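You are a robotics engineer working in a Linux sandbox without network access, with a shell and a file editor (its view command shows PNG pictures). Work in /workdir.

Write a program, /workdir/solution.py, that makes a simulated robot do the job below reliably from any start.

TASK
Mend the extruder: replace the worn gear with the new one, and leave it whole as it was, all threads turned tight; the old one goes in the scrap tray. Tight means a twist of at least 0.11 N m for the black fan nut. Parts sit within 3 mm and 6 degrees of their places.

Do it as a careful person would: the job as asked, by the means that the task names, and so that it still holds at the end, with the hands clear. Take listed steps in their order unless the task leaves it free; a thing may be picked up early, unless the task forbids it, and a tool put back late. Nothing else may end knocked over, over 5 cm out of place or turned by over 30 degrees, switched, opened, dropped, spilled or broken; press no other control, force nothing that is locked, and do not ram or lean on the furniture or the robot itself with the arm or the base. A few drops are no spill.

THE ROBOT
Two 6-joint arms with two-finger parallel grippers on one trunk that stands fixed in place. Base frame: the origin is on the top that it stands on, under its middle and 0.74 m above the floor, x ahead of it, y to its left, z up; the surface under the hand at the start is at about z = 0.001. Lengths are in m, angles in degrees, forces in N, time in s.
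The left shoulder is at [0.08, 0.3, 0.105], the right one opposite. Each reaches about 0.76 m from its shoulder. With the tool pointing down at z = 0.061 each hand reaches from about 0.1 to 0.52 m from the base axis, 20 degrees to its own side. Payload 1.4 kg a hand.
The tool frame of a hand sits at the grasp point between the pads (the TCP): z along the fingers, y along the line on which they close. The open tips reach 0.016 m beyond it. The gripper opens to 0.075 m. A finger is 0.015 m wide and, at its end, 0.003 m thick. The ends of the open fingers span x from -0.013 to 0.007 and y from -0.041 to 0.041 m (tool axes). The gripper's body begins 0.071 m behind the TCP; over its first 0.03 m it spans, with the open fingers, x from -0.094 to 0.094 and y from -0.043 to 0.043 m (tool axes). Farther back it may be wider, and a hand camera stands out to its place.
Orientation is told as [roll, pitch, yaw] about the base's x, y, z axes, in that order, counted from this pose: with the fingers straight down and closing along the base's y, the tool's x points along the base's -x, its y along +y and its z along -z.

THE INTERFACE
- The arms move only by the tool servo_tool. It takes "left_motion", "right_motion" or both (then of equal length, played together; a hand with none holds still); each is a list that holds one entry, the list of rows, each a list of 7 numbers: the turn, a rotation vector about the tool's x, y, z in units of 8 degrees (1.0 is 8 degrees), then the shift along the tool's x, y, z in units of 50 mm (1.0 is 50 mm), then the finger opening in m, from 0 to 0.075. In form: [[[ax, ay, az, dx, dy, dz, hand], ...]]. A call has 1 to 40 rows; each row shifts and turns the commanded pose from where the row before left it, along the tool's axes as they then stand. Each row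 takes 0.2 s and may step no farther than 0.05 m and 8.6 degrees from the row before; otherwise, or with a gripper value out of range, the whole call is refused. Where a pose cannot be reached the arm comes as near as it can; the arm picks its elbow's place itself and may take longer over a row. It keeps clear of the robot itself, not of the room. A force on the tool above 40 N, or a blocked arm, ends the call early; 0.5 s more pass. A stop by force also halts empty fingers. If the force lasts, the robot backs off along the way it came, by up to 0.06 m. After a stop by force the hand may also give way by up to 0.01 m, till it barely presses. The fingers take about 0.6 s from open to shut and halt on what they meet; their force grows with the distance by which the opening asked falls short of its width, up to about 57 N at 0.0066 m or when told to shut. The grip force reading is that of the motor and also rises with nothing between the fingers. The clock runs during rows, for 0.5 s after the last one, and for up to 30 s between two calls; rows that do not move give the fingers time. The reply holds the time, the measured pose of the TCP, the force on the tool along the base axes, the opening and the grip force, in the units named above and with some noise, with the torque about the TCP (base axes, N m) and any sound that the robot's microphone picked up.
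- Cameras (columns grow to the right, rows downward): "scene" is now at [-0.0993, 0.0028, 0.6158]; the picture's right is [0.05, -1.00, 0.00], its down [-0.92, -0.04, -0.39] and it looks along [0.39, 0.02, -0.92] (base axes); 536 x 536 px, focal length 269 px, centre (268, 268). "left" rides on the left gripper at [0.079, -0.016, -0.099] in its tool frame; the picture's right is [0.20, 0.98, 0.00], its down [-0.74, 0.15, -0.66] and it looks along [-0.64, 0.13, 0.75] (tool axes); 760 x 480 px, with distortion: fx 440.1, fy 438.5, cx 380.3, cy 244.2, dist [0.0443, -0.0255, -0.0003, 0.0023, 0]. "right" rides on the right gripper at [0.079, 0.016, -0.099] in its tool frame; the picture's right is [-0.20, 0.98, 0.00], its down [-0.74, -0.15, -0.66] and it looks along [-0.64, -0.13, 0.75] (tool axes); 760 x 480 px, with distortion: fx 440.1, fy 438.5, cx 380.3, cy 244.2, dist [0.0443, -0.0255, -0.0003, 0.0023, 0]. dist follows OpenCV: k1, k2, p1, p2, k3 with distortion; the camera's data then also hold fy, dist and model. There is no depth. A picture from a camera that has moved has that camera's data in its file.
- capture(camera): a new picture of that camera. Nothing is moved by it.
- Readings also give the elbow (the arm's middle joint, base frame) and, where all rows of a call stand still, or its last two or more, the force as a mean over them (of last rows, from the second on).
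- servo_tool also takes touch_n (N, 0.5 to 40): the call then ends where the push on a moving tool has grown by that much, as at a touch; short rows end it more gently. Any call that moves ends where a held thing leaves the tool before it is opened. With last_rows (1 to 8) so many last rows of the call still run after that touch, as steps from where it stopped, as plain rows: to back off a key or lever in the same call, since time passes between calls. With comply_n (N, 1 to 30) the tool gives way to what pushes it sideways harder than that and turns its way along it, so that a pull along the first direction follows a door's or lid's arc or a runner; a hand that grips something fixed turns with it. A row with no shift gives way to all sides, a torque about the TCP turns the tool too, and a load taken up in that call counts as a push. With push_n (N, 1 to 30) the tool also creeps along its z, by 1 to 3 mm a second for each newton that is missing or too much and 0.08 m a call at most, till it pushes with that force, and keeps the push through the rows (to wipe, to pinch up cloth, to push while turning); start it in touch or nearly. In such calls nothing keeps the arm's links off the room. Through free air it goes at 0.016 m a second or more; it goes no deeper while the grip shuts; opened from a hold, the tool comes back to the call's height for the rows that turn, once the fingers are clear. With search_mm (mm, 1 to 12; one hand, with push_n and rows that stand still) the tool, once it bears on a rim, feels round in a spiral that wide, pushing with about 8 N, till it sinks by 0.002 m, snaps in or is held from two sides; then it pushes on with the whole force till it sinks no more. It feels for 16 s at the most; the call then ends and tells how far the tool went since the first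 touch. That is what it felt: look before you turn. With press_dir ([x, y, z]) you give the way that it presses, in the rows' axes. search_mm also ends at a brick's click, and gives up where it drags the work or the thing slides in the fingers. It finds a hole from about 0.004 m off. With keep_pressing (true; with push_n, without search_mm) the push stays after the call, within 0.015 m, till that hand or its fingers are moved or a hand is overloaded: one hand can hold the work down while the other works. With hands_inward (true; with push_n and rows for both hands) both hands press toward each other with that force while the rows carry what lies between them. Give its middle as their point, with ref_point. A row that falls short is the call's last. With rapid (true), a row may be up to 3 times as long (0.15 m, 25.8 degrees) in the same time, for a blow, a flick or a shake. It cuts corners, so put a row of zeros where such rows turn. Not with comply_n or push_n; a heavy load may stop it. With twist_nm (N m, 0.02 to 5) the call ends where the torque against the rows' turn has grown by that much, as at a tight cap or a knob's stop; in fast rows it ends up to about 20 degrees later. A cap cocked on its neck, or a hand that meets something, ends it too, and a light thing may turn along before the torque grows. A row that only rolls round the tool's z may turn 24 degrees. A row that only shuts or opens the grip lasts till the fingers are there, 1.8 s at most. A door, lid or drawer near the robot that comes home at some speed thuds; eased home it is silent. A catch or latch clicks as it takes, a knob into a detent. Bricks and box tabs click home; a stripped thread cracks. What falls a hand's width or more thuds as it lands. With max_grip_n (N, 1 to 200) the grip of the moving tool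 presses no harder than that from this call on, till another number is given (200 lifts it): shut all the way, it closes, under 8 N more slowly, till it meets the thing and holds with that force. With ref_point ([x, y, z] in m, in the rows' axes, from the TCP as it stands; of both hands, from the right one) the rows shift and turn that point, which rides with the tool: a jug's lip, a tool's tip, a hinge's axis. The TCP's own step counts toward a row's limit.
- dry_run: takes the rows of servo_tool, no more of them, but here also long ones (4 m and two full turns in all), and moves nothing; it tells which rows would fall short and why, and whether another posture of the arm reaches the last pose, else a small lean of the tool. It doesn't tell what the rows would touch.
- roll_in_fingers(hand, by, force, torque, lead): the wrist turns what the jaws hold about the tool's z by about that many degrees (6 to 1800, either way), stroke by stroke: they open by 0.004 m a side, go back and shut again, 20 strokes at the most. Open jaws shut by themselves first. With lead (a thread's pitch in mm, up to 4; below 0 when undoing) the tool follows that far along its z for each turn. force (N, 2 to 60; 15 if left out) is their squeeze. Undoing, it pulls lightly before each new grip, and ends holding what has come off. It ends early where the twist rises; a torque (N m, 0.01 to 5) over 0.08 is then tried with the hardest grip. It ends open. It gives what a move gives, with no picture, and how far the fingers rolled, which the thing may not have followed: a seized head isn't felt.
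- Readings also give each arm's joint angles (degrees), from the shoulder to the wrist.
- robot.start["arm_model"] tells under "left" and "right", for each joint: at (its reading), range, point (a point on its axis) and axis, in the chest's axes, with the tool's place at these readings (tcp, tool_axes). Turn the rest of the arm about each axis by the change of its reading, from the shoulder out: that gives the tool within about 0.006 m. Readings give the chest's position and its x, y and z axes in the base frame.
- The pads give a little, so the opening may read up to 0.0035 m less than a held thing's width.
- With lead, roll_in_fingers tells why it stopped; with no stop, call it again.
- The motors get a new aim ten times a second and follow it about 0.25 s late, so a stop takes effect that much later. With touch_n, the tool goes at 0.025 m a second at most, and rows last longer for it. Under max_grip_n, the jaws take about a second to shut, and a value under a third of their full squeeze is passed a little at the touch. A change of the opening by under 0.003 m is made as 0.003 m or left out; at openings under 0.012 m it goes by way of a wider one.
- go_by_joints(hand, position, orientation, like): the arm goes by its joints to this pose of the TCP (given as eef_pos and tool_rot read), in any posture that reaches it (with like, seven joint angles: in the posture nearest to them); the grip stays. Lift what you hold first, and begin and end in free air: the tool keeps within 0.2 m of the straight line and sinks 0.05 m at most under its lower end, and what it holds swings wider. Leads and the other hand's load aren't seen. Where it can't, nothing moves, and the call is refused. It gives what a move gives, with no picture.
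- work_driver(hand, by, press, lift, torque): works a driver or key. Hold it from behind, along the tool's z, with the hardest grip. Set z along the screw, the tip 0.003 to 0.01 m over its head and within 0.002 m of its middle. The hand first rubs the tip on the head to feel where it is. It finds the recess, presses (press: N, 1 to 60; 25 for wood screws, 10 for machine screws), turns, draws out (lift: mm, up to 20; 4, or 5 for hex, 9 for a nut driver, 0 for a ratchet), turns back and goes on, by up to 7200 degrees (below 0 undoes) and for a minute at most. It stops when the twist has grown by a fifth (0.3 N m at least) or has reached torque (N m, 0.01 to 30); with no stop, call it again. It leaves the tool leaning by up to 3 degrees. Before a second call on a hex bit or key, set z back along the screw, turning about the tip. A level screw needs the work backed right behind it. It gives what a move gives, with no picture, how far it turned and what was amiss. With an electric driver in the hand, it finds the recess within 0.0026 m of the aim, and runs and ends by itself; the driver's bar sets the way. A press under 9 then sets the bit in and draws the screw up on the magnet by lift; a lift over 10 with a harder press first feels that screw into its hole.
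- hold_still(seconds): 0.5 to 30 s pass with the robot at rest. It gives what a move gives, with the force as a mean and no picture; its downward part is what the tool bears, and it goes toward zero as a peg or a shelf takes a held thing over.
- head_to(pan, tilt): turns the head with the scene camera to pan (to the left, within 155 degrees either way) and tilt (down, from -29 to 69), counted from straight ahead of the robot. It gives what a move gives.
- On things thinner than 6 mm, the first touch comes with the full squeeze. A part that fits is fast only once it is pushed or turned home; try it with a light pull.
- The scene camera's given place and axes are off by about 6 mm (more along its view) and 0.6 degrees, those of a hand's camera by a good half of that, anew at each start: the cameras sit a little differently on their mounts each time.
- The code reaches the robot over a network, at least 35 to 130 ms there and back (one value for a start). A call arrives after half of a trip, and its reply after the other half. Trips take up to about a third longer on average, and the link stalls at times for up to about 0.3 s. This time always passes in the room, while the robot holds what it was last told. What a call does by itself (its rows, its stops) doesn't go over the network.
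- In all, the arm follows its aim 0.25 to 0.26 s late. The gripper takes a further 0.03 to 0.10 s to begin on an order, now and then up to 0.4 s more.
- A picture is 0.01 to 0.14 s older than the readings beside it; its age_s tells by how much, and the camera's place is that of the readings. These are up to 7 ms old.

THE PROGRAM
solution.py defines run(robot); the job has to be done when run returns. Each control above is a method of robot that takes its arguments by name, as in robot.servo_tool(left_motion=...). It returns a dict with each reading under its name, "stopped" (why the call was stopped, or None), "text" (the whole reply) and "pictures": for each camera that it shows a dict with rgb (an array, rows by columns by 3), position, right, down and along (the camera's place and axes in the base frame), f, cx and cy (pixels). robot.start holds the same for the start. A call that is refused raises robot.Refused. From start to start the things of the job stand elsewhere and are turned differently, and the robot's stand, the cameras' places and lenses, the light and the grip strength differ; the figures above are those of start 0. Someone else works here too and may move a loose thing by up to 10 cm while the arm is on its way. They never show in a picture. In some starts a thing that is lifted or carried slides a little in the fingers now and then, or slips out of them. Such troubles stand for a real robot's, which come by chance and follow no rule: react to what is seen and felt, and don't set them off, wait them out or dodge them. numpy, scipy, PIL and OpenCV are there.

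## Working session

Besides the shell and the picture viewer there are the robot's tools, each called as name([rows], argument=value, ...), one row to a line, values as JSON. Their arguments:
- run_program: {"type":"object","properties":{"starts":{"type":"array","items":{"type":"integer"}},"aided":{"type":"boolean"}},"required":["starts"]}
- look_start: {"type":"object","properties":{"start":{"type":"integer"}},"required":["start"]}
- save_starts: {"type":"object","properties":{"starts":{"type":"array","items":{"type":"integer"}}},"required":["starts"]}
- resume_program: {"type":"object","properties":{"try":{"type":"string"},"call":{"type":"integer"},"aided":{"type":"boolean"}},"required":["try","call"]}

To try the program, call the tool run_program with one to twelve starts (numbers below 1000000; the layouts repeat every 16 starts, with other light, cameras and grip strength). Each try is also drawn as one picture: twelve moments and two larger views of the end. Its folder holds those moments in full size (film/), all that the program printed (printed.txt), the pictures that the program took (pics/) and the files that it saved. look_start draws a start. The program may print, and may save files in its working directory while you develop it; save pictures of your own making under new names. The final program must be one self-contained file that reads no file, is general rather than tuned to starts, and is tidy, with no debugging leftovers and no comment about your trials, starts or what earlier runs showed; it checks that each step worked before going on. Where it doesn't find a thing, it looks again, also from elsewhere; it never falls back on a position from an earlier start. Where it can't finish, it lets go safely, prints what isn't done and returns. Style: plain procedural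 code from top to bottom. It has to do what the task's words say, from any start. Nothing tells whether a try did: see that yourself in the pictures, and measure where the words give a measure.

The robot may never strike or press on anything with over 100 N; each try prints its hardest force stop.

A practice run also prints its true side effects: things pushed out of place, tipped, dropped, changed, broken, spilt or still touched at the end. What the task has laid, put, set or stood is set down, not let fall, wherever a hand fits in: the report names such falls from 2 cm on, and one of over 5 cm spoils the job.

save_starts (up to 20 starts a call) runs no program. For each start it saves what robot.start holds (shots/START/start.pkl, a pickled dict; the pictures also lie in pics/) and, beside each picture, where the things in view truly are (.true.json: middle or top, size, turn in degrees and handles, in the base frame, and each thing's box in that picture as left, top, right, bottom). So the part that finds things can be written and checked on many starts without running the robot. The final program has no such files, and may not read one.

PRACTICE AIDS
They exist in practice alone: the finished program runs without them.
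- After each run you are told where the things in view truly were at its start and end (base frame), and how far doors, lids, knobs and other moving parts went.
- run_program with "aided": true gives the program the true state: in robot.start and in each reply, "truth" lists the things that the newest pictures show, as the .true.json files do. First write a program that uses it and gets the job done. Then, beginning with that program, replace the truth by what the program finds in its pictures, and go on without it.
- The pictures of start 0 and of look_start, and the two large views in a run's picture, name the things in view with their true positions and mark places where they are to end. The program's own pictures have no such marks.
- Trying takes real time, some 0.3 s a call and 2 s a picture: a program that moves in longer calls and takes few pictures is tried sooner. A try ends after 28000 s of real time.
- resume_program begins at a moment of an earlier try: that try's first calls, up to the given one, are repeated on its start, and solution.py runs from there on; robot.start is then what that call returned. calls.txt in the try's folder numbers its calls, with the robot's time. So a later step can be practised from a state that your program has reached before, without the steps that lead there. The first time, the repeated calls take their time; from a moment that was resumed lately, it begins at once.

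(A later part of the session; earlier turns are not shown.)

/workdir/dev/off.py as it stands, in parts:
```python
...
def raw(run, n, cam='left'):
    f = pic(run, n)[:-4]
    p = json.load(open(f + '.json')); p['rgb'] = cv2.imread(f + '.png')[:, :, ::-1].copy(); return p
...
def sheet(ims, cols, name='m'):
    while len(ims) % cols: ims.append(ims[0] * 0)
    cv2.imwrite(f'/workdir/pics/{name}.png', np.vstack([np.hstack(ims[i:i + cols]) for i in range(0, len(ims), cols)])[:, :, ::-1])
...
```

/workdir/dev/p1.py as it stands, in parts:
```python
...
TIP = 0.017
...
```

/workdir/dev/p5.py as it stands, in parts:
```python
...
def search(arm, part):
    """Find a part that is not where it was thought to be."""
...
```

```bash
cd /workdir/runs; sed -n '/DONE fan guard seat/,/DONE far nut seat/p' 013_start33/log.txt | cut -c1-190 | grep -v shares
```

```text
[542 937] DONE fan guard seat
[542 937] checkpoint 542
[545 942]    spot far nut [ -8.59 129.81   2.47] 0.0 tilt 0.167 0.938 False True [43.61 39.03 34.39]
[545 942]    spot far nut [ -8.65 129.87   2.47] 0.0 tilt 0.537 0.924 False True [43.62 38.98 34.48]
[545 942]    spot far nut [ -8.6  129.81   2.47] -40.397 tilt 0.095 0.982 False True [43.88 39.07 34.28]
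[545 942]      truth black fan nut [ -8.  128.5   2. ] -69.0 0
[545 942]      truth black fan nut [ 42.  128.5   2. ] -90.0 0
[548 947] lower 8.4 tip [ -8.78 130.95   2.48] yaw -25.5 F [ 0.5 -0.9  3.3] Mz -0.01 g 0.03 0.0 stopped in row 7 (left hand): touch
[549 948] lower 8.4 tip [ -8.96 130.47   2.48] yaw -25.6 F [ 0.7 -1.2  2.1] Mz 0.0 g 0.03 0.1 stopped in row 2 (left hand): touch
[549 948] level 1.994 believed 2.473
[550 948]    spot far nut [ -8.47 129.3    1.99] 0.0 tilt 0.322 0.732 False True [26.84 23.03 19.77]
[550 948]    spot far nut [ -8.47 129.24   1.99] -40.397 tilt 0.206 0.762 False True [26.58 22.93 19.86]
[550 948]      truth black fan nut [ -8.  128.5   2. ] -69.0 0
[550 948]      truth black fan nut [ 42.  128.5   2. ] -90.0 0
[552 950] round far nut tip [ -7.44 128.98   6.67] yaw -25.7 F [ 0.2  0.8 -0.2] Mz -0.03 g 0.03 0.1 
[555 953]    swing -1.068
[555 953]    by size [ 0.5  -0.06  0.6 ] 
[555 953] hold far nut 0.795 [ 0.81 -0.14  0.25] [ 0. -0. -0.] at [ -7.34 129.61  13.34] tilt 0.111
[555 953]      truth black fan nut [ -8.  129.5  14. ] -69.0 0
[555 953]      truth black fan nut [ 42.  128.5   2. ] -90.0 0
[557 957] sight 0.716 [-0.01  1.    0.04] [-0.17  0.2   0.05]
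[557 957]    swing -0.12
[557 957]    by size [-0.31 -0.12  0.39] 
[557 957] hold far nut 0.949 [-0.01  0.03  0.01] [ 0.  0. -0.] at [ 14.82 -15.65 133.68] tilt 0.251
[557 957]      truth black fan nut [ 15.  -16.5 134. ] -28.0 1
[557 957]      truth black fan nut [ 42.  128.5   2. ] -90.0 0
[560 961] at mouth tip [ 15.96 -16.3  132.01] yaw 14.9 F [ 0.6 -1.1  0.9] Mz -0.03 g 0.016 30.9 
[561 963] lower 0.7 tip [ 16.43 -15.6  123.57] yaw 14.5 F [ 0.6 -1.5  0.7] Mz 0.03 g 0.016 31.3 
[561 963] let go at 118.716
[564 965] sight 0.714 [-0.56 -1.07  0.73] [ 0.03 -0.06 -0.19]
[564 965]    threaded far nut [ 15.93 -15.7  116.4 ] 0.869 0.838
[564 965]      truth black fan nut [ 16.  -15.5 117. ] -28.0 0
[564 965]      truth black fan nut [ 42.  128.5   2. ] -90.0 0
[567 967] sight 0.713 [-0.02  0.26 -0.41] [-0.04  0.02  0.02]
[567 967]    threaded far nut [ 15.89 -15.66 116.57] 0.878 0.868
[567 967]      truth black fan nut [ 16.  -15.5 117. ] -28.0 0
[567 967]      truth black fan nut [ 42.  128.5   2. ] -90.0 0
[569 970] lower -0.4 tip [ 16.59 -15.54 120.78] yaw 14.7 F [ 0.9 -1.5  1. ] Mz 0.0 g 0.026 0.0 
[571 972] round far nut tip [ 16.3 -16.2 121.2] yaw 14.6 F [ 1.4 -1.3  0.5] Mz -0.01 g 0.026 0.1 
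[573 980] do 0 tip [ 15.11 -18.22 120.67] yaw -104.9 F [ 1.  -1.6  4.1] Mz -0.01 g 0.016 30.8 
[577 990] do 1 tip [ 16.27 -17.05 119.8 ] yaw -105.3 F [ 0.7 -0.7  5. ] Mz 0.04 g 0.015 29.3 
[582 1003] do 2 tip [ 15.33 -18.74 121.18] yaw -104.8 F [ 0.1 -1.2  3.8] Mz 0.04 g 0.016 29.9 
[586 1014] do 3 tip [ 15.71 -17.43 121.22] yaw -105.1 F [ 0.9 -1.5  6. ] Mz -0.01 g 0.016 30.3 
[591 1025] do 4 tip [ 15.3  -18.03 121.05] yaw -104.5 F [ 1.2 -2.   5.6] Mz 0.0 g 0.015 30.4 
[596 1036] do 5 tip [ 15.61 -18.31 120.37] yaw -104.5 F [ 2.2 -0.5  7.1] Mz 0.01 g 0.016 30.3 
[600 1048] do 6 tip [ 15.7  -17.67 120.  ] yaw -105.2 F [-0.5  0.7  1.6] Mz -0.03 g 0.015 29.6 
[605 1058] do 7 tip [ 15.96 -17.46 119.38] yaw -104.9 F [ 1.7 -2.1  5. ] Mz 0.03 g 0.015 29.8 
[610 1069] do 8 tip [ 15.76 -17.46 119.38] yaw -105.0 F [ 1.9 -2.3  7. ] Mz 0.03 g 0.016 30.6 
[615 1082] do 9 tip [ 16.12 -17.56 119.08] yaw -104.4 F [ 1.3 -1.9  5.1] Mz 0.03 g 0.016 30.2 
[620 1095] do 10 tip [ 15.58 -17.98 119.63] yaw -104.7 F [-0.4 -0.3  4.2] Mz 0.04 g 0.015 30.3 
[625 1107] do 11 tip [ 16.02 -16.75 117.33] yaw -104.8 F [ 0.7 -0.8  2.5] Mz 0.02 g 0.016 30.5 
[629 1117] do 12 tip [ 15.65 -17.64 118.71] yaw -105.1 F [ 0.  -0.2  1.9] Mz 0.01 g 0.016 30.0 
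[633 1127] do 13 tip [ 15.24 -17.71 117.7 ] yaw -105.1 F [-1.6  0.4  0.8] Mz 0.03 g 0.015 29.4 
[638 1140] do 14 tip [ 15.22 -18.52 118.37] yaw -104.8 F [-0.3 -0.3  2. ] Mz 0.04 g 0.016 30.9 
[642 1151] do 15 tip [ 16.04 -17.82 117.25] yaw -104.9 F [ 0.3 -1.7  4.7] Mz -0.01 g 0.016 30.2 
[647 1162] do 16 tip [ 15.98 -18.04 117.5 ] yaw -104.9 F [-1.4  0.9  1.8] Mz 0.04 g 0.015 30.0 
[652 1175] do 17 tip [ 15.36 -18.54 118.33] yaw -104.5 F [ 0.8 -1.4  5.2] Mz 0.07 g 0.016 31.1 
[656 1180]    >> stopped in row 3 (left hand): the torque grew by the amount asked; the commanded pose is now the measured one
[656 1182] do 18 tip [ 16.24 -16.33 117.23] yaw 3.6 F [ 2.1 -1.5  2.3] Mz -0.06 g 0.016 30.3 stopped in row 3 (left hand): the torque grew by the amount asked
[668 1198] twists [0.   0.06 0.03 0.04 0.11 0.13 0.19 0.16 0.23] friction 0.03
[671 1200] sight 0.755 [0.83 0.06 0.08] [ 0.47 -0.18  0.23]
[671 1200]    threaded far nut [ 15.93 -16.43 112.22] 1.568 0.809
[671 1200]      truth black fan nut [ 16.  -16.5 113. ] -87.0 0
[671 1200]      truth black fan nut [ 42.  128.5   2. ] -90.0 0
[671 1200] DONE far nut seat
```

```bash
cd /workdir/runs; sed -n '/DONE far nut seat/,$p' 013_start32/log.txt | cut -c1-190 | grep -v shares | head -50; echo; sed -n '/DONE fan guard seat/,$p' 013_start47/log.txt | cut -c1-190 | grep -v shares | head -30
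```

```text
[673 1176] DONE far nut seat
[673 1176] checkpoint 673
[676 1182]    spot near nut [ 19.64 140.73   2.45] 0.0 tilt 0.533 0.968 False True [37.67 34.5  31.44]
[676 1182]    spot near nut [ 19.66 140.81   2.45] -37.988 tilt 0.92 0.953 False True [37.58 34.55 31.34]
[676 1182]      truth black fan nut [ 16.  -16.5 113. ] -141.0 0
[676 1182]      truth black fan nut [ 23.  138.5   2. ] -61.0 0
[679 1186] lower 8.5 tip [ 19.14 140.35   1.94] yaw -32.7 F [-0.2 -0.5  0.9] Mz 0.0 g 0.03 0.0 stopped in row 7 (left hand): touch
[680 1188] lower 8.1 tip [ 19.42 141.03   1.52] yaw -32.5 F [0.6 0.3 1.4] Mz 0.03 g 0.03 0.1 stopped in row 2 (left hand): touch
[680 1188] level 1.622 believed 2.447
[681 1188]    spot near nut [ 19.92 140.28   1.62] 0.0 tilt 0.386 0.571 False True [14.48 12.76 11.33]
[681 1188]      truth black fan nut [ 16.  -16.5 113. ] -141.0 0
[681 1188]      truth black fan nut [ 23.  138.5   2. ] -61.0 0
[681 1188] MISHAP the near nut is not where it was
[686 1194]    spot near nut [100.64  63.61   1.03] 0.0 tilt 4.271 0.691 True False [164.61 138.69  88.52]
[686 1194]    spot near nut [ 21.75 138.17   1.  ] 0.0 tilt 1.236 0.968 True True [56.2 51.9 47.6]
[686 1194]    spot near nut [100.47  63.51   1.02] 0.0 tilt 3.42 0.721 True False [164.54 138.69  88.5 ]
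[686 1194]    spot near nut [100.55  63.3    1.02] 0.0 tilt 3.67 0.691 True False [164.39 138.64  88.44]
[686 1194]    spot near nut [100.72  63.32   1.04] 0.0 tilt 4.497 0.676 True False [164.41 138.66  88.44]
[686 1194]    spot near nut [89.78 62.68  1.05] 0.0 tilt 5.222 0.574 True False [78.75 46.02 35.26]
[686 1194]    spot near nut [94.69 63.22  1.01] 0.0 tilt 2.157 0.603 True False [126.6   95.08  60.46]
[686 1194]    spot near nut [ 21.76 138.17   1.  ] 0.0 tilt 1.367 0.968 True True [56.2  51.9  47.61]
[686 1194]    spot near nut [89.81 62.53  1.06] 0.0 tilt 5.518 0.588 True False [78.75 46.26 35.45]
[686 1194]    spot near nut [ 21.7  138.24   1.  ] -37.988 tilt 1.327 0.968 True True [56.27 51.89 47.5 ]
[686 1194]      truth black fan nut [ 16.  -16.5 113. ] -141.0 0
[686 1194]      truth black fan nut [ 23.  138.5   2. ] -61.0 0
[688 1196]    spot near nut [ 20.74 140.16   1.  ] 0.0 tilt 0.549 0.938 True True [65.95 61.29 57.43]
[688 1196]    spot near nut [98.85 65.19  1.02] 0.0 tilt 3.506 0.647 True False [180.76 152.89  98.88]
[688 1196]    spot near nut [ 20.73 140.14   1.  ] 0.0 tilt 0.41 0.953 True True [65.94 61.29 57.42]
[688 1196]    spot near nut [ 20.73 140.2    1.  ] 0.0 tilt 0.67 0.938 True True [65.94 61.3  57.42]
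[688 1196]    spot near nut [ 20.73 140.13   1.  ] 0.0 tilt 0.45 0.924 True True [65.94 61.28 57.44]
[688 1196]    spot near nut [94.01 65.74  1.  ] 0.0 tilt 1.523 0.559 True False [161.63 128.88  86.07]
[688 1196]      truth black fan nut [ 16.  -16.5 113. ] -141.0 0
[688 1196]      truth black fan nut [ 23.  138.5   2. ] -61.0 0
[690 1200]    spot near nut [99.09 60.28  1.03] 0.0 tilt 3.89 0.691 True False [157.64 129.94  84.19]
[690 1200]    spot near nut [ 20.72 137.89   1.  ] 0.0 tilt 0.749 0.968 True True [70.17 65.25 60.08]
[690 1200]    spot near nut [98.93 60.37  1.02] 0.0 tilt 3.084 0.706 True False [157.64 129.94  84.18]
[690 1200]    spot near nut [ 20.74 137.91   1.  ] 0.0 tilt 0.874 0.953 True True [70.17 65.25 60.07]
[690 1200]    spot near nut [99.04 60.13  1.03] 0.0 tilt 4.107 0.691 True False [157.67 129.95  84.2 ]
[690 1200]    spot near nut [99.29 60.39  1.04] 0.0 tilt 4.42 0.676 True False [157.59 129.98  84.18]
[690 1200]      truth black fan nut [ 16.  -16.5 113. ] -141.0 0
[690 1200]      truth black fan nut [ 23.  138.5   2. ] -61.0 0
[692 1205]    spot near nut [ 21.14 136.82   1.  ] 0.0 tilt 0.616 0.865 True True [80.24 75.51 71.49]
[692 1205]    spot near nut [ 21.14 136.8    1.  ] 0.0 tilt 0.535 0.865 True True [80.24 75.51 71.48]
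[692 1205]    spot near nut [ 21.27 136.82   1.  ] 0.0 tilt 0.602 0.85 True True [80.25 75.5  71.49]
[692 1205]    spot near nut [ 21.03 136.83   1.  ] 0.0 tilt 0.972 0.879 True True [80.24 75.52 71.48]
[692 1205]    spot near nut [ 21.13 136.86   1.  ] 0.0 tilt 0.781 0.865 True True [80.24 75.51 71.49]
[692 1205]      truth black fan nut [ 16.  -16.5 113. ] -141.0 0
[692 1205]      truth black fan nut [ 23.  138.5   2. ] -61.0 0
[694 1209]    spot near nut [95.97 65.08  1.02] 0.0 tilt 3.517 0.691 True False [198.42 167.4  108.55]
[694 1209]    spot near nut [95.92 65.18  1.02] 0.0 tilt 2.991 0.721 True False [198.45 167.44 108.6 ]

[525 899] DONE fan guard seat
[525 899] checkpoint 525
[528 904]    spot far nut [ 70.57 108.73   0.96] 0.0 tilt 0.48 1.012 False True [42.09 36.33 29.53]
[528 904]    spot far nut [ 29.48 138.3    0.96] 0.0 tilt 1.018 0.783 True True [65.75 58.73 50.88]
[528 904]      truth black fan nut [ 71.  108.5   2. ] -9.0 0
[528 904]      truth black fan nut [ 31.  138.5   2. ] -81.0 0
[532 910] lower 10.3 tip [ 70.5  109.13   2.85] yaw -14.7 F [-0.8  0.1  0.6] Mz 0.01 g 0.03 0.2 stopped in row 7 (left hand): touch
[533 912] lower 10.0 tip [ 70.2  109.23   2.55] yaw -14.7 F [-0.7 -0.2 -0.2] Mz 0.01 g 0.03 0.0 stopped in row 2 (left hand): touch
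[533 912] level 2.086 believed 0.955
[534 912]    spot far nut [ 69.57 109.01   2.09] 0.0 tilt 0.974 0.791 False False [22.34 18.7  14.27]
[534 912]    spot far nut [ 69.53 108.96   2.09] -36.11 tilt 1.07 0.835 False False [22.28 18.73 14.13]
[534 912]      truth black fan nut [ 71.  108.5   2. ] -9.0 0
[534 912]      truth black fan nut [ 31.  138.5   2. ] -81.0 0
[534 912] MISHAP the far nut is not where it was
[539 918]    spot far nut [ 31.15 140.25   1.  ] 0.0 tilt 0.229 0.853 True True [58.45 51.01 42.84]
[539 918]    spot far nut [ 72.15 110.51   1.  ] 0.0 tilt 0.142 0.968 True True [57.64 50.16 41.39]
[539 918]    spot far nut [ 31.17 140.22   1.  ] 0.0 tilt 0.199 0.838 True True [58.45 51.01 42.83]
[539 918]    spot far nut [ 31.15 140.21   1.  ] 0.0 tilt 0.073 0.838 True True [58.45 51.   42.83]
[539 918]    spot far nut [ 72.14 110.46   1.  ] 0.0 tilt 0.136 0.982 True True [57.62 50.15 41.4 ]
[539 918]    spot far nut [ 31.14 140.25   1.  ] 0.0 tilt 0.253 0.853 True True [58.45 51.01 42.84]
[539 918]    spot far nut [ 72.13 110.42   1.  ] -36.11 tilt 0.351 0.997 True True [57.6  50.15 41.42]
[539 918]      truth black fan nut [ 71.  108.5   2. ] -9.0 0
[539 918]      truth black fan nut [ 31.  138.5   2. ] -81.0 0
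[541 919]    spot far nut [ 72.06 110.22   1.  ] 0.0 tilt 0.425 1.056 True True [61.63 54.76 45.57]
[541 919]    spot far nut [ 31.1 140.1   1. ] 0.0 tilt 0.827 0.838 True True [71.36 63.37 54.67]
[541 919]    spot far nut [ 31.12 140.13   1.  ] 0.0 tilt 0.837 0.853 True True [71.36 63.36 54.66]
[541 919]    spot far nut [ 72.07 110.17   1.  ] 0.0 tilt 0.579 1.056 True True [61.64 54.77 45.58]
[541 919]    spot far nut [ 72.03 110.23   1.  ] 0.0 tilt 0.135 1.056 True True [61.64 54.77 45.58]
[541 919]    spot far nut [ 31.12 140.1    1.  ] 0.0 tilt 0.826 0.838 True True [71.37 63.37 54.66]
[541 919]      truth black fan nut [ 71.  108.5   2. ] -9.0 0
```

```bash
cd /workdir/runs; grep -v -E "shares|truth" 013_start32/log.txt | sed -n '/DONE far nut seat/,$p' | grep -v "True False\|True True" | cut -c1-200 | tail -22; python3 - <<'EOF'
import re,glob
for f in sorted(glob.glob('/workdir/runs/013*/log.txt')):
    L=open(f).read().split('\n'); out=[]
    for name,x in (('far nut',16),('near nut',-16)):
        i=[k for k,l in enumerate(L) if f'DONE {name} seat' in l]
        if not i: continue
        i=i[0]; j=max(k for k in range(i) if 'let go at' in L[k])
        T=[(float(m.group(3)),float(m.group(4))) for l in L[j:i] for m in [re.search(r'truth black fan nut \[ *(\S+) +(\S+) +(\S+) *\] (\S+)',l)] if m and abs(float(m.group(1))-x)<3 and float(m.group(3))>100]
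        n=sum('] do ' in l for l in L[j:i])
        out.append((T[0],T[-1],round((T[-1][1]-T[0][1]+180)%360-180),n))
    print(f.split('/')[3],out)
EOF
```

```text
[676 1182]    spot near nut [ 19.64 140.73   2.45] 0.0 tilt 0.533 0.968 False True [37.67 34.5  31.44]
[676 1182]    spot near nut [ 19.66 140.81   2.45] -37.988 tilt 0.92 0.953 False True [37.58 34.55 31.34]
[679 1186] lower 8.5 tip [ 19.14 140.35   1.94] yaw -32.7 F [-0.2 -0.5  0.9] Mz 0.0 g 0.03 0.0 stopped in row 7 (left hand): touch
[680 1188] lower 8.1 tip [ 19.42 141.03   1.52] yaw -32.5 F [0.6 0.3 1.4] Mz 0.03 g 0.03 0.1 stopped in row 2 (left hand): touch
[680 1188] level 1.622 believed 2.447
[681 1188]    spot near nut [ 19.92 140.28   1.62] 0.0 tilt 0.386 0.571 False True [14.48 12.76 11.33]
[681 1188] MISHAP the near nut is not where it was
[723 1284]    spot near nut [  89.78 -390.42    1.  ] 0.0 tilt 1.193 0.691 False False [ 59.63  88.66 137.47]
[723 1284]    spot near nut [  87.63 -325.75    1.08] 0.0 tilt 6.558 0.588 False False [ 55.4   90.23 146.75]
[731 1304]    spot near nut [ 22.15 139.25   1.  ] 0.0 tilt 1.054 0.953 False True [56.59 52.51 48.45]
[731 1304]    spot near nut [ 22.12 139.31   1.  ] 0.0 tilt 1.249 0.938 False True [56.6  52.51 48.45]
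[731 1304]    spot near nut [ 22.18 139.23   1.  ] 0.0 tilt 1.192 0.953 False True [56.59 52.51 48.44]
[731 1304]    spot near nut [ 22.04 139.31   1.  ] -37.988 tilt 1.056 0.953 False True [56.59 52.51 48.31]
[734 1308]    spot near nut [ 20.04 141.01   1.  ] 0.0 tilt 0.402 0.982 False True [31.93 29.28 26.53]
[738 1314] lower 10.2 tip [ 20.97 140.88   2.18] yaw -32.4 F [-0.6 -0.1 -0.1] Mz -0.01 g 0.029 0.0 stopped in row 7 (left hand): touch
[739 1315] lower 9.9 tip [ 21.08 140.97   1.86] yaw -32.4 F [1.1 0.5 0.8] Mz -0.01 g 0.029 0.0 stopped in row 2 (left hand): touch
[739 1315] level 1.934 believed 1.0
[740 1315]    spot near nut [ 19.35 140.8    1.93] 0.0 tilt 0.339 0.571 False True [15.02 13.24 11.36]
[740 1315] MISHAP the near nut is not where it was
[782 1411]    spot near nut [  88.74 -389.81    1.01] 0.0 tilt 2.577 0.691 False False [ 59.11  89.33 135.73]
[782 1411]    spot near nut [  86.89 -325.35    1.09] 0.0 tilt 7.128 0.632 False False [ 53.29  87.98 144.36]
[788 1422]    spot near nut [ -79.49 -448.45    1.  ] 0.0 tilt 0.674 0.648 False True [104.85  97.32  88.33]
013_start32 [((117.0, -70.0), (113.0, -141.0), -71, 19)]
013_start33 [((117.0, -28.0), (113.0, -87.0), -59, 19), ((117.0, -52.0), (113.0, -109.0), -57, 19)]
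013_start34 [((117.0, -27.0), (113.0, -89.0), -62, 19), ((117.0, -59.0), (113.0, -127.0), -68, 19)]
013_start36 []
013_start38 [((117.0, -61.0), (113.0, -123.0), -62, 19), ((117.0, -44.0), (113.0, -109.0), -65, 19)]
013_start39 []
013_start41 [((117.0, -75.0), (113.0, -137.0), -62, 19), ((117.0, -25.0), (113.0, -87.0), -62, 19)]
013_start45 [((117.0, -53.0), (113.0, -120.0), -67, 19), ((117.0, -53.0), (113.0, -161.0), -108, 19)]
013_start46 [((117.0, -77.0), (113.0, -144.0), -67, 19), ((117.0, -52.0), (113.0, -114.0), -62, 19)]
013_start47 []
013_start51 [((117.0, -52.0), (113.0, -104.0), -52, 19), ((117.0, -57.0), (113.0, -113.0), -56, 19)]
013_start56 [((117.0, 32.0), (113.0, -18.0), -50, 19), ((117.0, 153.0), (113.0, 95.0), -58, 19)]
```

```bash
cd /workdir/runs; grep -v -E "shares" 013_start36/log.txt | sed -n '/DONE fan table/,$p' | cut -c1-200 | head -48; echo ======; grep -v -E "shares" 013_start39/log.txt | sed -n '/DONE cover table/,$p' | cut -c1-180 | head -70
```

```text
[294 550] DONE fan table
[294 550] checkpoint 294
[297 556] sight 0.815 [-0.8   0.19  1.6 ] [0.25 0.35 0.31]
[297 556]    threaded heat sink [-0.23  0.01 87.99] 0.705 0.941
[297 556]      truth heat sink [-0.  -0.5 86.5] -90.0 0
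[303 564] lower 1.0 tip [ 1.46  0.42 91.36] yaw -0.6 F [-0.1  0.2  0.5] Mz 0.0 g 0.055 0.0 
[304 565] round heat sink tip [ 0.85  0.1  90.02] yaw -0.2 F [-0.3  1.3  0.2] Mz -0.02 g 0.055 0.1 
[307 569]    swing -0.403
[307 569]    by size [-1.11 -0.14  1.51] 
[307 569] hold heat sink 0.606 [ 0.37 -0.35  0.21] [-0.06 -0.    0.31] at [  1.05  -0.05 131.77] tilt 0.182
[307 569]      truth heat sink [  1.   -0.5 131.5] -90.0 0
[307 569] park at [-160.  -60.    1.] 70.145
[308 569]    >> stopped in row 5 (right hand): the held thing left the tool; the commanded pose is now the measured one
[308 571] MISHAP the heat sink slipped out of the fingers
 0.44 0.35 0.35 0.45 0.46]
[312 574] sight 0.649 [-0.38 -0.56 -1.75] [-0.2  -0.91 -0.16]
 0.5  0.49 0.49 0.47 0.47]
[314 578] sight 0.849 [-0.36  0.03 -1.5 ] [ 0.27 -0.26 -0.1 ]
 0.33 0.36 0.36 0.41 0.32]
[316 581] sight 0.639 [ 1.6  -2.03  0.99] [-0.3   0.46 -0.55]
 0.42 0.4  0.41 0.37 0.36]
[318 587] sight 0.661 [-2.15  1.54  0.43] [ 0.24 -0.3   0.69]
[320 591]      truth heat sink [-104.   -57.5    2.5] -163.0 180
[322 595]      truth heat sink [-104.   -57.5    2.5] -163.0 180
[324 602]      truth heat sink [-104.   -57.5    2.5] -163.0 180
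[326 605]      truth heat sink [-104.   -57.5    2.5] -163.0 180
[332 616]      truth heat sink [-104.   -57.5    2.5] -163.0 180
[338 636]      truth heat sink [-104.   -57.5    2.5] -163.0 180
[352 671]      truth heat sink [-104.   -57.5    2.5] -163.0 180
[352 671] NOWAY [ 0.14 -0.42  0.12] 39.927 11.539 [0.27 0.17 0.07] 65.719 36.0 [np.float64(-0.75), np.float64(-0.75), np.float64(-1.67), np.float64(-1.26), np.float64(-0.2), np.float64(-0.2), np.float
[365 720]      truth heat sink [-104.   -57.5    2.5] -163.0 180
[369 731]      truth heat sink [-104.   -57.5    2.5] -163.0 180
[371 733]      truth heat sink [-104.   -57.5    2.5] -163.0 180
[377 744]      truth heat sink [-104.   -57.5    2.5] -163.0 180
[381 750]    spot heat sink [  85.45 -102.16    1.  ] 28.243 tilt 1.27 0.554 False True [256.5  256.16 204.24]
[381 750]      truth heat sink [-104.   -57.5    2.5] -163.0 180
[383 753]      truth heat sink [-104.   -57.5    2.5] -163.0 180
======
[319 585] DONE cover table
[319 585] checkpoint 319
[322 590] sight 0.783 [-0.24  0.33 -0.03] [ 0.3   0.16 -0.05]
[322 590]    threaded bearing [-0.01  0.11 68.86] 0.702 0.843
[322 590]      truth shaft bearing [-0.   0.5 69. ] -90.0 0
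[325 593] sight 0.699 [-0.3   0.14 -0.02] [-0.08 -0.02  0.15]
[327 596] lower 0.0 tip [-0.29 -0.17 72.03] yaw -48.3 F [-1.   0.9 -0.9] Mz 0.02 g 0.022 0.1 
[327 596] round bearing tip [-0.29 -0.17 72.03] yaw -48.3 F [-1.   0.9 -0.9] Mz 0.02 g 0.022 0.1 
[331 600]    swing 0.147
[331 600]    by size [-0.43  0.56 -0.46] 
[331 600] hold bearing 0.962 [-0.58  0.66 -0.2 ] [-0.  0. -0.] at [ -0.72   1.15 131.91] tilt 0.24
[331 600]      truth shaft bearing [ -0.    0.5 131. ] -90.0 0
[331 600] park at [-90. -90.   1.] -2.634
[333 604]    swing -1.871
[333 604]    by size [ 0.79 -0.66 -1.43] 
[333 604] hold bearing 0.981 [ 0.03 -0.03 -0.03] [ 0. -0. -0.] at [-90.34 -91.68  24.21] tilt 0.406
[333 604]      truth shaft bearing [-92.  -88.5  23. ] -94.0 0
[335 607] lower 24.8 tip [-89.96 -90.52  16.74] yaw -53.1 F [ 0.1 -0.2  3.1] Mz 0.0 g 0.015 27.6 stopped in row 3 (left hand): touch
[336 608] lower 24.9 tip [-89.98 -90.49  16.87] yaw -53.1 F [-0.7  0.8  1.5] Mz 0.0 g 0.015 27.6 stopped in row 2 (left hand): touch
[336 608] MISHAP something is in the way of the bearing
[337 610] park at [-60. -80.   1.] 28.382
[339 612]    swing -2.124
[339 612]    by size [ 1.55 -0.38  1.03] slid
[339 612] hold bearing 0.922 [ 0.52 -0.22  2.45] [ 0. -0. -0.] at [-59.17 -80.78  26.7 ] tilt 0.485
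[339 612]      truth shaft bearing [-61.  -78.5  26. ] -64.0 0
[341 614] lower 13.4 tip [-59.3  -79.4    2.87] yaw -21.8 F [-0.7  0.2  0.1] Mz 0.0 g 0.015 27.1 stopped in row 5 (left hand): touch
[342 616] lower 13.3 tip [-59.48 -79.83   2.76] yaw -21.9 F [-0.3  0.  -0.1] Mz 0.03 g 0.015 27.3 stopped in row 2 (left hand): touch
[345 618]    spot bearing [-59.75 -79.28   2.24] 0.0 tilt 2.629 1.064 False True [ 65.94  85.98 140.24]
[345 618]    spot bearing [-59.74 -79.28   2.24] 28.4 tilt 2.764 1.052 False True [ 66.25  85.85 139.84]
[345 618]      truth shaft bearing [-61.  -76.5   2. ] -63.0 0
[345 618] DONE bearing table
[345 618] checkpoint 345
[348 623] sight 0.851 [-0.41 -1.08 -0.05] [ 0.13 -0.04 -0.22]
[348 623]      truth worn gear [-91.  -83.5   2. ] -94.0 0
[350 625] sight 0.806 [-0.16  0.03  0.34] [-0.11  0.12 -0.19]
[352 628] sight 0.803 [-0.29 -0.2   0.27] [-0.51 -0.04 -0.01]
[354 633] sight 0.83 [ 0.89  1.49 -0.22] [ 0.84 -0.21  0.33]
[354 633]      truth worn gear [-91.  -83.5   2. ] -94.0 0
[354 633] MISHAP the worn gear is not on the extruder
[358 636] sight 0.799 [-0.12 -0.4   0.23] [-0.05  0.04 -0.  ]
[358 636]      truth worn gear [-91.  -83.5   2. ] -94.0 0
[360 639] sight 0.743 [-0.67 -0.97 -0.19] [-0.29  0.18 -0.32]
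[362 642] sight 0.765 [0.04 0.51 0.12] [-0.47 -0.    0.04]
[364 647] sight 0.729 [ 0.44  0.31 -0.31] [ 0.77 -0.21  0.19]
[364 647]      truth worn gear [-91.  -83.5   2. ] -94.0 0
[366 652]    spot worn gear [-62.45 -80.26   1.02] 0.0 tilt 3.377 0.73 True False [134.53 154.34 204.59]
[366 652]    spot worn gear [-34.09   1.92   1.  ] 0.0 tilt 1.144 0.568 False True [194.1  162.44 110.72]
[368 656]    spot worn gear [ 49.75 120.89   1.02] 0.0 tilt 3.308 0.568 True False [74.62 67.41 59.75]
[370 659]    spot worn gear [-63.   -76.62   1.02] 0.0 tilt 2.748 0.649 True True [157.58 170.63 204.48]
[370 659]    spot worn gear [-159.29 -104.77    1.02] 0.0 tilt 3.032 0.838 True True [233.21 171.27  66.56]
[370 659]    spot worn gear [-88.03 -85.88   1.  ] 0.0 tilt 1.184 0.878 True True [140.19 109.95  64.95]
[370 659]    spot worn gear [ -57.84 -118.63    1.01] 0.0 tilt 1.674 0.608 True False [83.75 75.91 66.94]
[370 659]    spot worn gear [-88.01 -85.87   1.  ] 0.0 tilt 1.092 0.892 True True [140.21 109.97  64.97]
[370 659]    spot worn gear [-88.04 -85.84   1.  ] 0.0 tilt 1.188 0.905 True True [140.2  109.95  64.95]
[370 659]    spot worn gear [-158.82 -103.13    1.1 ] 0.0 tilt 6.917 0.811 True True [233.22 171.36  66.55]
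[370 659]    spot worn gear [ -57.98 -118.72    1.01] 0.0 tilt 2.301 0.595 True False [83.78 75.86 66.91]
[370 659]    spot worn gear [-88.02 -85.87   1.  ] 0.0 tilt 1.132 0.878 True True [140.21 109.97  64.97]
[370 659]      truth worn gear [-91.  -83.5   2. ] -94.0 0
[372 663]    spot worn gear [ -6.35 129.44   1.  ] 0.0 tilt 0.909 0.581 True True [211.82 192.31 130.04]
[374 668]    spot worn gear [ 49.44 119.85   1.01] 0.0 tilt 2.612 0.568 True False [88.44 81.35 73.94]
[374 668]    spot worn gear [ 51.54 120.79   1.07] 0.0 tilt 5.574 0.554 True False [88.22 81.47 74.17]
[382 688]    spot worn gear [-86.97 -88.51   1.  ] 0.0 tilt 0.932 0.919 True True [240.05 198.62 126.16]
[382 688]    spot worn gear [-158.55 -106.68    1.  ] 0.0 tilt 1.15 0.919 True True [195.99 141.41  53.37]
[382 688]    spot worn gear [-158.61 -106.66    1.  ] 0.0 tilt 1.236 0.905 True True [196.01 141.41  53.37]
[382 688]    spot worn gear [-158.5 -106.7    1. ] 0.0 tilt 1.256 0.932 True True [196.02 141.41  53.36]
[382 688]    spot worn gear [-86.96 -88.54   1.  ] 0.0 tilt 0.981 0.932 True True [240.05 198.6  126.15]
[382 688]    spot worn gear [-86.94 -88.53   1.  ] 0.0 tilt 0.978 0.946 True True [240.05 198.6  126.15]
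[382 688]    spot worn gear [-86.95 -88.5    1.  ] 0.0 tilt 0.91 0.932 True True [240.06 198.61 126.15]
[382 688]    spot worn gear [-158.6  -106.65    1.  ] 0.0 tilt 1.057 0.905 True True [195.98 141.38  53.35]
[382 688]    spot worn gear [-86.95 -88.51   1.  ] 0.0 tilt 0.963 0.932 True True [240.05 198.61 126.16]
```

```bash
cd /workdir
grep -E "round bearing|hold bearing|lower.*g 0.01[456]|truth (worn|shaft)" runs/013_start46/log.txt | head -16 | cut -c1-170; grep -h "round bearing tip" runs/013*/log.txt | grep -E " 7[0-9]\.[0-9 ]*\]" | cut -c1-80; cd dev; cat > _t.py <<'EOF'
from off import *
ims=[]
for run_, n in (('013_start39',331),('013_start39',333),('013_start39',339),('013_start39',325)):
    ims.append(cv2.resize(raw(run_, n)['rgb'][60:300,260:500],None,fx=2.5,fy=2.5,interpolation=cv2.INTER_CUBIC))
sheet(ims,2)
EOF
python3 _t.py
```

```text
[128 275] lower 13.1 tip [ 38.76 141.38   6.19] yaw -92.8 F [-1.2  0.6  0.7] Mz 0.04 g 0.016 26.5 stopped in row 5 (left hand): touch
[129 276] lower 12.6 tip [ 38.64 141.61   5.71] yaw -92.8 F [1.8 0.  0. ] Mz -0.01 g 0.016 26.4 stopped in row 2 (left hand): touch
[230 488] lower 13.3 tip [ -0.15 130.63   8.09] yaw -97.7 F [-0.3 -0.9  0.1] Mz -0.02 g 0.016 26.0 stopped in row 4 (left hand): touch
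[231 490] lower 13.3 tip [ -0.16 130.93   8.09] yaw -97.6 F [ 1.4 -0.1  0.3] Mz 0.01 g 0.016 26.1 stopped in row 2 (left hand): touch
[240 503] lower 5.8 tip [  0.4    1.17 112.85] yaw 0.4 F [-0.9  1.  -0.9] Mz 0.0 g 0.014 0.1 stopped in row 3 (left hand): touch
[241 504] lower 5.5 tip [ -0.47   0.58 112.45] yaw 0.4 F [-1.4  0.8  0.1] Mz 0.04 g 0.014 0.1 stopped in row 2 (left hand): touch
[326 624]      truth shaft bearing [-0.   0.5 69. ] -90.0 0
[334 634] round bearing tip [-0.43  0.23 71.75] yaw -49.7 F [ 0.8 -1.2  0.4] Mz -0.01 g 0.022 0.0 
[338 639] hold bearing 0.923 [-0.12  0.15 -0.08] [ 0. -0.  0.] at [ -0.01  -0.86 131.02] tilt 3.547
[338 639]      truth shaft bearing [ -1.   -0.5 130. ] -90.0 3
[340 643] hold bearing 0.962 [-0.  0. -0.] [ 0. -0.  0.] at [-139.88  -50.35   23.92] tilt 0.606
[340 643]      truth shaft bearing [-139.   -47.5   22. ] -110.0 1
[342 646] lower 26.4 tip [-139.43  -48.65   19.09] yaw -69.5 F [-0.8  1.2  0.7] Mz 0.02 g 0.015 27.9 stopped in row 2 (left hand): touch
[343 647] lower 26.5 tip [-139.53  -48.55   19.19] yaw -69.5 F [ 0.1 -0.8  1.5] Mz 0.0 g 0.015 27.5 stopped in row 2 (left hand): touch
[346 655] hold bearing 0.904 [ 0.09 -0.    0.03] [ 0. -0. -0.] at [ 19.83 100.38  23.91] tilt 0.177
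[346 655]      truth shaft bearing [20.  99.5 25. ] -67.0 1
[332 605] round bearing tip [ 0.6  -0.89 72.51] yaw -50.1 F [-1.1  0.6 -0.1] Mz 
[336 618] round bearing tip [ 0.3   0.15 72.11] yaw -50.1 F [-0.3  0.   0.1] Mz 
[366 650] round bearing tip [-0.39 -0.03 71.67] yaw -49.2 F [0.4 0.2 0.4] Mz -0.
[336 640] round bearing tip [ 0.43 -0.12 71.85] yaw -50.1 F [0.1 0.1 0.3] Mz -0.
[327 596] round bearing tip [-0.29 -0.17 72.03] yaw -48.3 F [-1.   0.9 -0.9] Mz 
[318 587] round bearing tip [ 0.44  0.19 71.16] yaw -49.6 F [-0.6 -1.7 -0.8] Mz 
[351 637] round bearing tip [-0.36 -0.27 71.63] yaw -49.6 F [ 1.4 -2.  -0.2] Mz 
[334 634] round bearing tip [-0.43  0.23 71.75] yaw -49.7 F [ 0.8 -1.2  0.4] Mz 
[328 615] round bearing tip [-0.2   0.16 71.18] yaw -49.2 F [0.9 0.  0.3] Mz 0.0
[335 638] round bearing tip [-0.64  0.04 71.54] yaw -50.4 F [ 0.6 -1.2  1.1] Mz 
[342 655] round bearing tip [ 0.23 -0.08 71.66] yaw -49.8 F [-0.6  1.2  0.2] Mz 
```

View /workdir/pics/m.png

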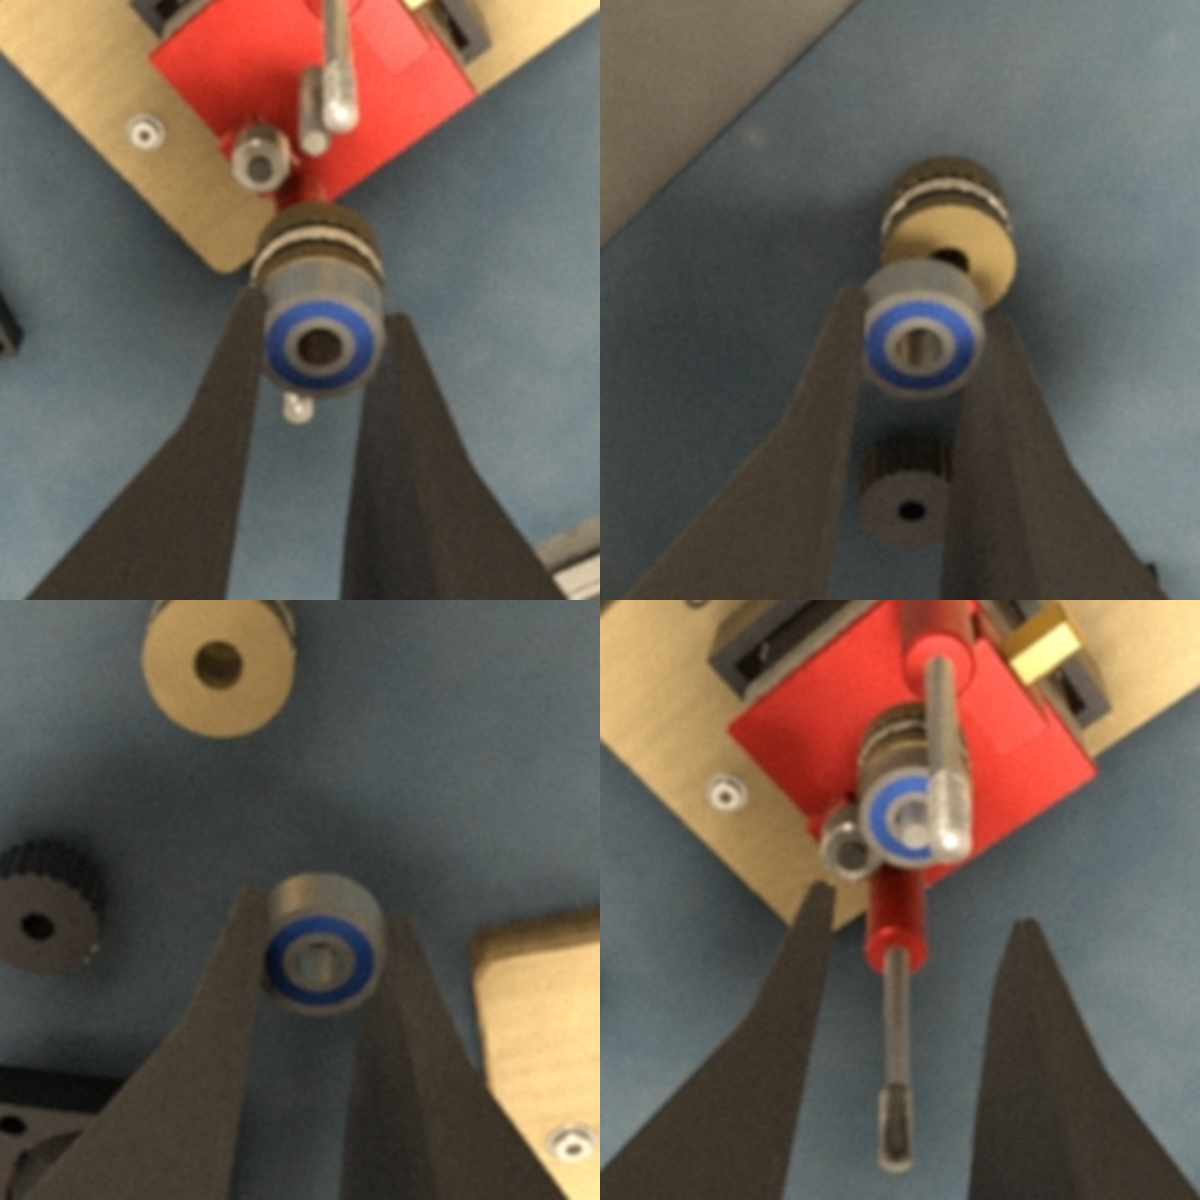

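```bash
cd /workdir/runs; cat ../dev/e10.py | head -40; for s in 19 21 24; do echo == $s; sed -n '/DONE cover table/,$p' 012_start$s/printed.txt | grep -E "round bearing|EXP|hold bearing|MISHAP|DONE|truth worn" | cut -c1-130 | head -14; done; grep -E "DONE|MISHAP" 011_start25/printed.txt | head -8; sed -n '/DONE cover table/,/DONE bearing table/p' 013_start46/log.txt | grep -E "lower|park|MISH" | cut -c1-120
```

```text
_pick = pick_from_extruder
def pick_from_extruder(arm, part):
    _pick(arm, part)
    if part.kind != 'bearing' or getattr(job, 'tested', 0): return
    job.tested = 1
    at = lambda foot, d=(0, 0): shifted(over_seat(part, foot) @ inv(arm.hold), np.r_[d, 0] * MM)
    slide(arm, at(part.clear), 0.008)
    for k, d in enumerate([(0, 0), (1.5, 0), (0, 1.5), (-1.5, -1.5), (-1.5, 1.5), (0, -3), (3, 0)]):
        slide(arm, at(part.mouth + 0.006)); measure_hold(arm)
        settle(arm, at(part.mouth + 0.003, d), 0.5 * MM)
        lower(arm, at(part.mouth - 0.007, d))
        note('EXP', k, d, 'touch', rel(where(arm) @ arm.hold))
        if foot_of(arm) > part.mouth - 0.004:
            f = (feel_builtin, feel_round)[k % 2]; t = job.reply['time_s']
            ok = f(arm, part.mouth - 0.004)
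            note('EXP', k, f.__name__, ok, job.reply['time_s'] - t, rel(where(arm) @ arm.hold), reading(arm, 'ft_force'))
        slide(arm, shifted(where(arm), UP * (part.mouth + 0.004 - foot_of(arm))), 0.005)
    draw_out(arm, part, foot_of(arm))
    check_hold(arm, look(arm))
== 19
[329 604] DONE cover table
[338 616] round bearing tip [-0.17  0.37 70.7 ] yaw -49.9 F [ 0.4 -1.2  0.7] Mz -0.02 g 0.022 0.0 
[342 621] hold bearing 1.0 [ 0.44 -0.46  0.14] [-0.  0. -0.] at [ -1.04  -0.34 131.4 ] tilt 3.642
[345 623] hold bearing 0.647 [ 0.26 -0.32 -0.06] [-3.24 -2.73  0.01] at [ 0.11 -0.28 84.82] tilt 4.029
[347 626] EXP 0 (0, 0) touch [ 0.22  0.02 74.11]
[350 628] hold bearing 0.784 [-0.12  0.14 -0.04] [-0.  0.  0.] at [-0.17 -0.07 87.07] tilt 0.455
[354 633] EXP 1 (1.5, 0) touch [ 1.76  0.38 75.66]
[357 635] hold bearing 0.74 [ 0.01  0.1  -0.01] [ 0. -0.  0.] at [-0.16 -0.13 86.73] tilt 0.357
[363 643] EXP 2 (0, 1.5) touch [ 0.31 -0.05 82.17]
[364 662] EXP 2 feel_builtin True 19.2 [-1.26 -3.37 67.96] [ 6.7 -0.5  8.3]
[367 664] hold bearing 0.706 [-0.12 -0.02 -0.  ] [ 0. -0. -0.] at [-0.46 -0.21 85.94] tilt 0.396
[371 669] EXP 3 (-1.5, -1.5) touch [-0.45 -1.15 74.31]
[374 671] hold bearing 0.686 [ 0.09 -0.08  0.07] [ 0. -0. -0.] at [-0.4  -0.32 87.84] tilt 0.157
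[378 676] EXP 4 (-1.5, 1.5) touch [-0.18 -0.47 77.03]
== 21
[306 592] DONE cover table
[318 608] round bearing tip [ 0.    1.08 70.34] yaw -49.2 F [ 0.6 -1.3  0. ] Mz -0.01 g 0.022 0.1 
[322 613] hold bearing 0.848 [ 0.21 -0.06  0.06] [-0.  0.  0.] at [  0.1    0.18 130.84] tilt 4.053
[325 616] hold bearing 0.729 [ 0.97 -0.83  0.08] [-7.49 -6.42 -0.  ] at [ 0.59 -0.85 88.15] tilt 9.357
[329 621] EXP 0 (0, 0) touch [ 0.91 -0.39 74.79]
[332 623] hold bearing 0.745 [-0.01  0.12  0.02] [ 0. -0. -0.] at [ 0.98 -1.03 86.35] tilt 1.513
[336 629] EXP 1 (1.5, 0) touch [ 2.61 -1.59 73.51]
[339 631] hold bearing 0.787 [-0.11  0.15 -0.  ] [-0.  0. -0.] at [ 0.81 -0.93 85.1 ] tilt 0.875
[343 636] EXP 2 (0, 1.5) touch [ 1.8  -0.63 75.44]
[346 638] hold bearing 0.729 [-0.06 -0.14  0.  ] [-0.  0. -0.] at [ 0.87 -0.94 77.55] tilt 1.113
[351 643] EXP 3 (-1.5, -1.5) touch [ 0.68 -2.66 74.84]
[354 645] hold bearing 0.787 [0.1  0.05 0.04] [-0.  0. -0.] at [ 0.84 -1.05 84.21] tilt 0.888
[358 650] EXP 4 (-1.5, 1.5) touch [ 0.83 -0.88 74.56]
[361 652] hold bearing 0.745 [-0.04 -0.04  0.02] [-0.  0. -0.] at [ 0.63 -0.87 76.65] tilt 1.202
== 24
[322 606] DONE cover table
[331 618] round bearing tip [ 0.06  0.18 70.77] yaw -49.8 F [-0.3  0.6  0.6] Mz -0.03 g 0.022 0.2 
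[335 623] hold bearing 0.939 [0.09 0.06 0.  ] [ 0. -0.  0.] at [ -1.72  -0.78 130.44] tilt 3.706
[338 626] hold bearing 0.714 [ 0.06 -0.14  0.05] [ 0. -0. -0.] at [ 0.11 -0.48 87.69] tilt 0.384
[342 631] EXP 0 (0, 0) touch [ 0.49 -0.54 75.81]
[345 633] hold bearing 0.74 [ 0.49 -0.37  0.  ] [-3.76 -3.16  0.04] at [ 0.84 -0.49 87.44] tilt 4.951
[349 638] EXP 1 (1.5, 0) touch [ 1.95  0.22 74.85]
[352 640] hold bearing 0.84 [-0.08  0.04 -0.02] [-0.  0.  0.] at [ 1.05 -0.7  86.87] tilt 0.317
[356 645] EXP 2 (0, 1.5) touch [ 0.86 -0.02 75.5 ]
[359 647] hold bearing 0.84 [-0.16  0.14 -0.01] [-0.  0.  0.] at [ 0.43 -0.25 88.02] tilt 0.507
[365 654] EXP 3 (-1.5, -1.5) touch [ 1.58 -1.48 74.93]
[368 656] hold bearing 0.8 [ 0.01 -0.02  0.04] [-0.  0.  0.] at [ 0.34 -0.76 88.53] tilt 0.494
[373 662] EXP 4 (-1.5, 1.5) touch [ 1.27 -1.1  75.37]
[376 664] hold bearing 0.84 [0.05 0.03 0.02] [-0.  0.  0.] at [ 0.49 -0.51 88.29] tilt 0.401
[333 633] lower 0.6 tip [ 0.98 -0.39 72.61] yaw -49.6 F [-1.3  1.9 -0.9] Mz -0.04 g 0.022 0.1 
[338 639] park at [-140.  -50.    1.] -19.502
[342 646] lower 26.4 tip [-139.43  -48.65   19.09] yaw -69.5 F [-0.8  1.2  0.7] Mz 0.02 g 0.015 27.9 stopped in row 2 (l
[343 647] lower 26.5 tip [-139.53  -48.55   19.19] yaw -69.5 F [ 0.1 -0.8  1.5] Mz 0.0 g 0.015 27.5 stopped in row 2 (le
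[343 647] MISHAP something is in the way of the bearing
[344 649] park at [ 20. 100.   1.] 23.711
[348 657] lower 25.5 tip [ 18.99 100.3   18.15] yaw -26.5 F [-1.7  1.1  0.8] Mz -0.01 g 0.015 27.7 stopped in row 2 (lef
[349 658] lower 25.6 tip [ 18.77 100.11  18.27] yaw -26.5 F [-1.2  0.7  0.1] Mz 0.01 g 0.015 27.9 stopped in row 2 (left
[349 658] MISHAP something is in the way of the bearing
[350 660] park at [-90. -30.   1.] -34.288
[354 669] lower 27.2 tip [-89.97 -29.33  19.88] yaw -84.3 F [-0.3  0.5  0.5] Mz 0.01 g 0.015 27.8 stopped in row 2 (left
[355 670] lower 27.4 tip [-89.88 -28.91  20.  ] yaw -84.3 F [ 0.1  2.5 -1.2] Mz 0.04 g 0.015 28.0 stopped in row 2 (left
[355 670] MISHAP something is in the way of the bearing
[356 672] park at [-90. -90.   1.] -14.204
[360 676] lower 27.7 tip [-89.95 -88.79  20.35] yaw -64.4 F [-0.6  2.6  0.6] Mz 0.02 g 0.015 27.9 stopped in row 2 (left
[361 677] lower 28.1 tip [-90.46 -89.05  20.68] yaw -64.5 F [-0.4  2.1  0.3] Mz 0.03 g 0.015 27.7 stopped in row 2 (left
[361 677] MISHAP something is in the way of the bearing
[362 679] park at [-90. -60.   1.] -11.943
[366 682] lower 27.4 tip [-90.59 -58.82  19.97] yaw -61.9 F [-0.3  0.6 -0.3] Mz -0.03 g 0.015 27.7 stopped in row 2 (lef
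[367 683] lower 27.3 tip [-90.89 -58.83  19.87] yaw -61.9 F [-1.1  0.6 -0.1] Mz 0.0 g 0.015 27.8 stopped in row 2 (left 
[367 683] MISHAP something is in the way of the bearing
[368 685] park at [-140.  -80.    1.] -21.326
[372 689] lower 26.5 tip [-140.44  -79.74   19.07] yaw -71.6 F [-0.4  1.4  0.6] Mz -0.01 g 0.015 28.3 stopped in row 2 (
[373 690] lower 26.3 tip [-140.06  -79.42   18.89] yaw -71.5 F [-0.3  1.4 -1.2] Mz 0.02 g 0.015 27.5 stopped in row 2 (l
[373 690] MISHAP something is in the way of the bearing
[374 692] park at [-90.  20.   1.] -53.707
[378 696] lower 26.6 tip [-90.78  21.89  19.12] yaw -103.7 F [-1.3  1.1  0.1] Mz -0.01 g 0.015 28.1 stopped in row 2 (le
[379 698] lower 25.0 tip [-89.79  22.06  17.5 ] yaw -103.7 F [-0.4 -0.4  1.5] Mz 0.02 g 0.015 28.2 stopped in row 3 (lef
[380 699] lower 24.9 tip [-90.18  21.7   17.42] yaw -103.8 F [-0.2  0.1  1.1] Mz -0.01 g 0.015 27.9 stopped in row 2 (le
[380 699] MISHAP something is in the way of the bearing
[381 701] park at [-90.  50.   1.] -49.443
[385 705] lower 13.7 tip [-90.51  50.38   3.46] yaw -99.5 F [-0.8  0.   0.3] Mz -0.04 g 0.015 27.4 stopped in row 5 (lef
[386 706] lower 13.6 tip [-90.43  50.46   3.44] yaw -99.5 F [ 0.5 -1.   0.5] Mz 0.01 g 0.015 27.8 stopped in row 2 (left
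```

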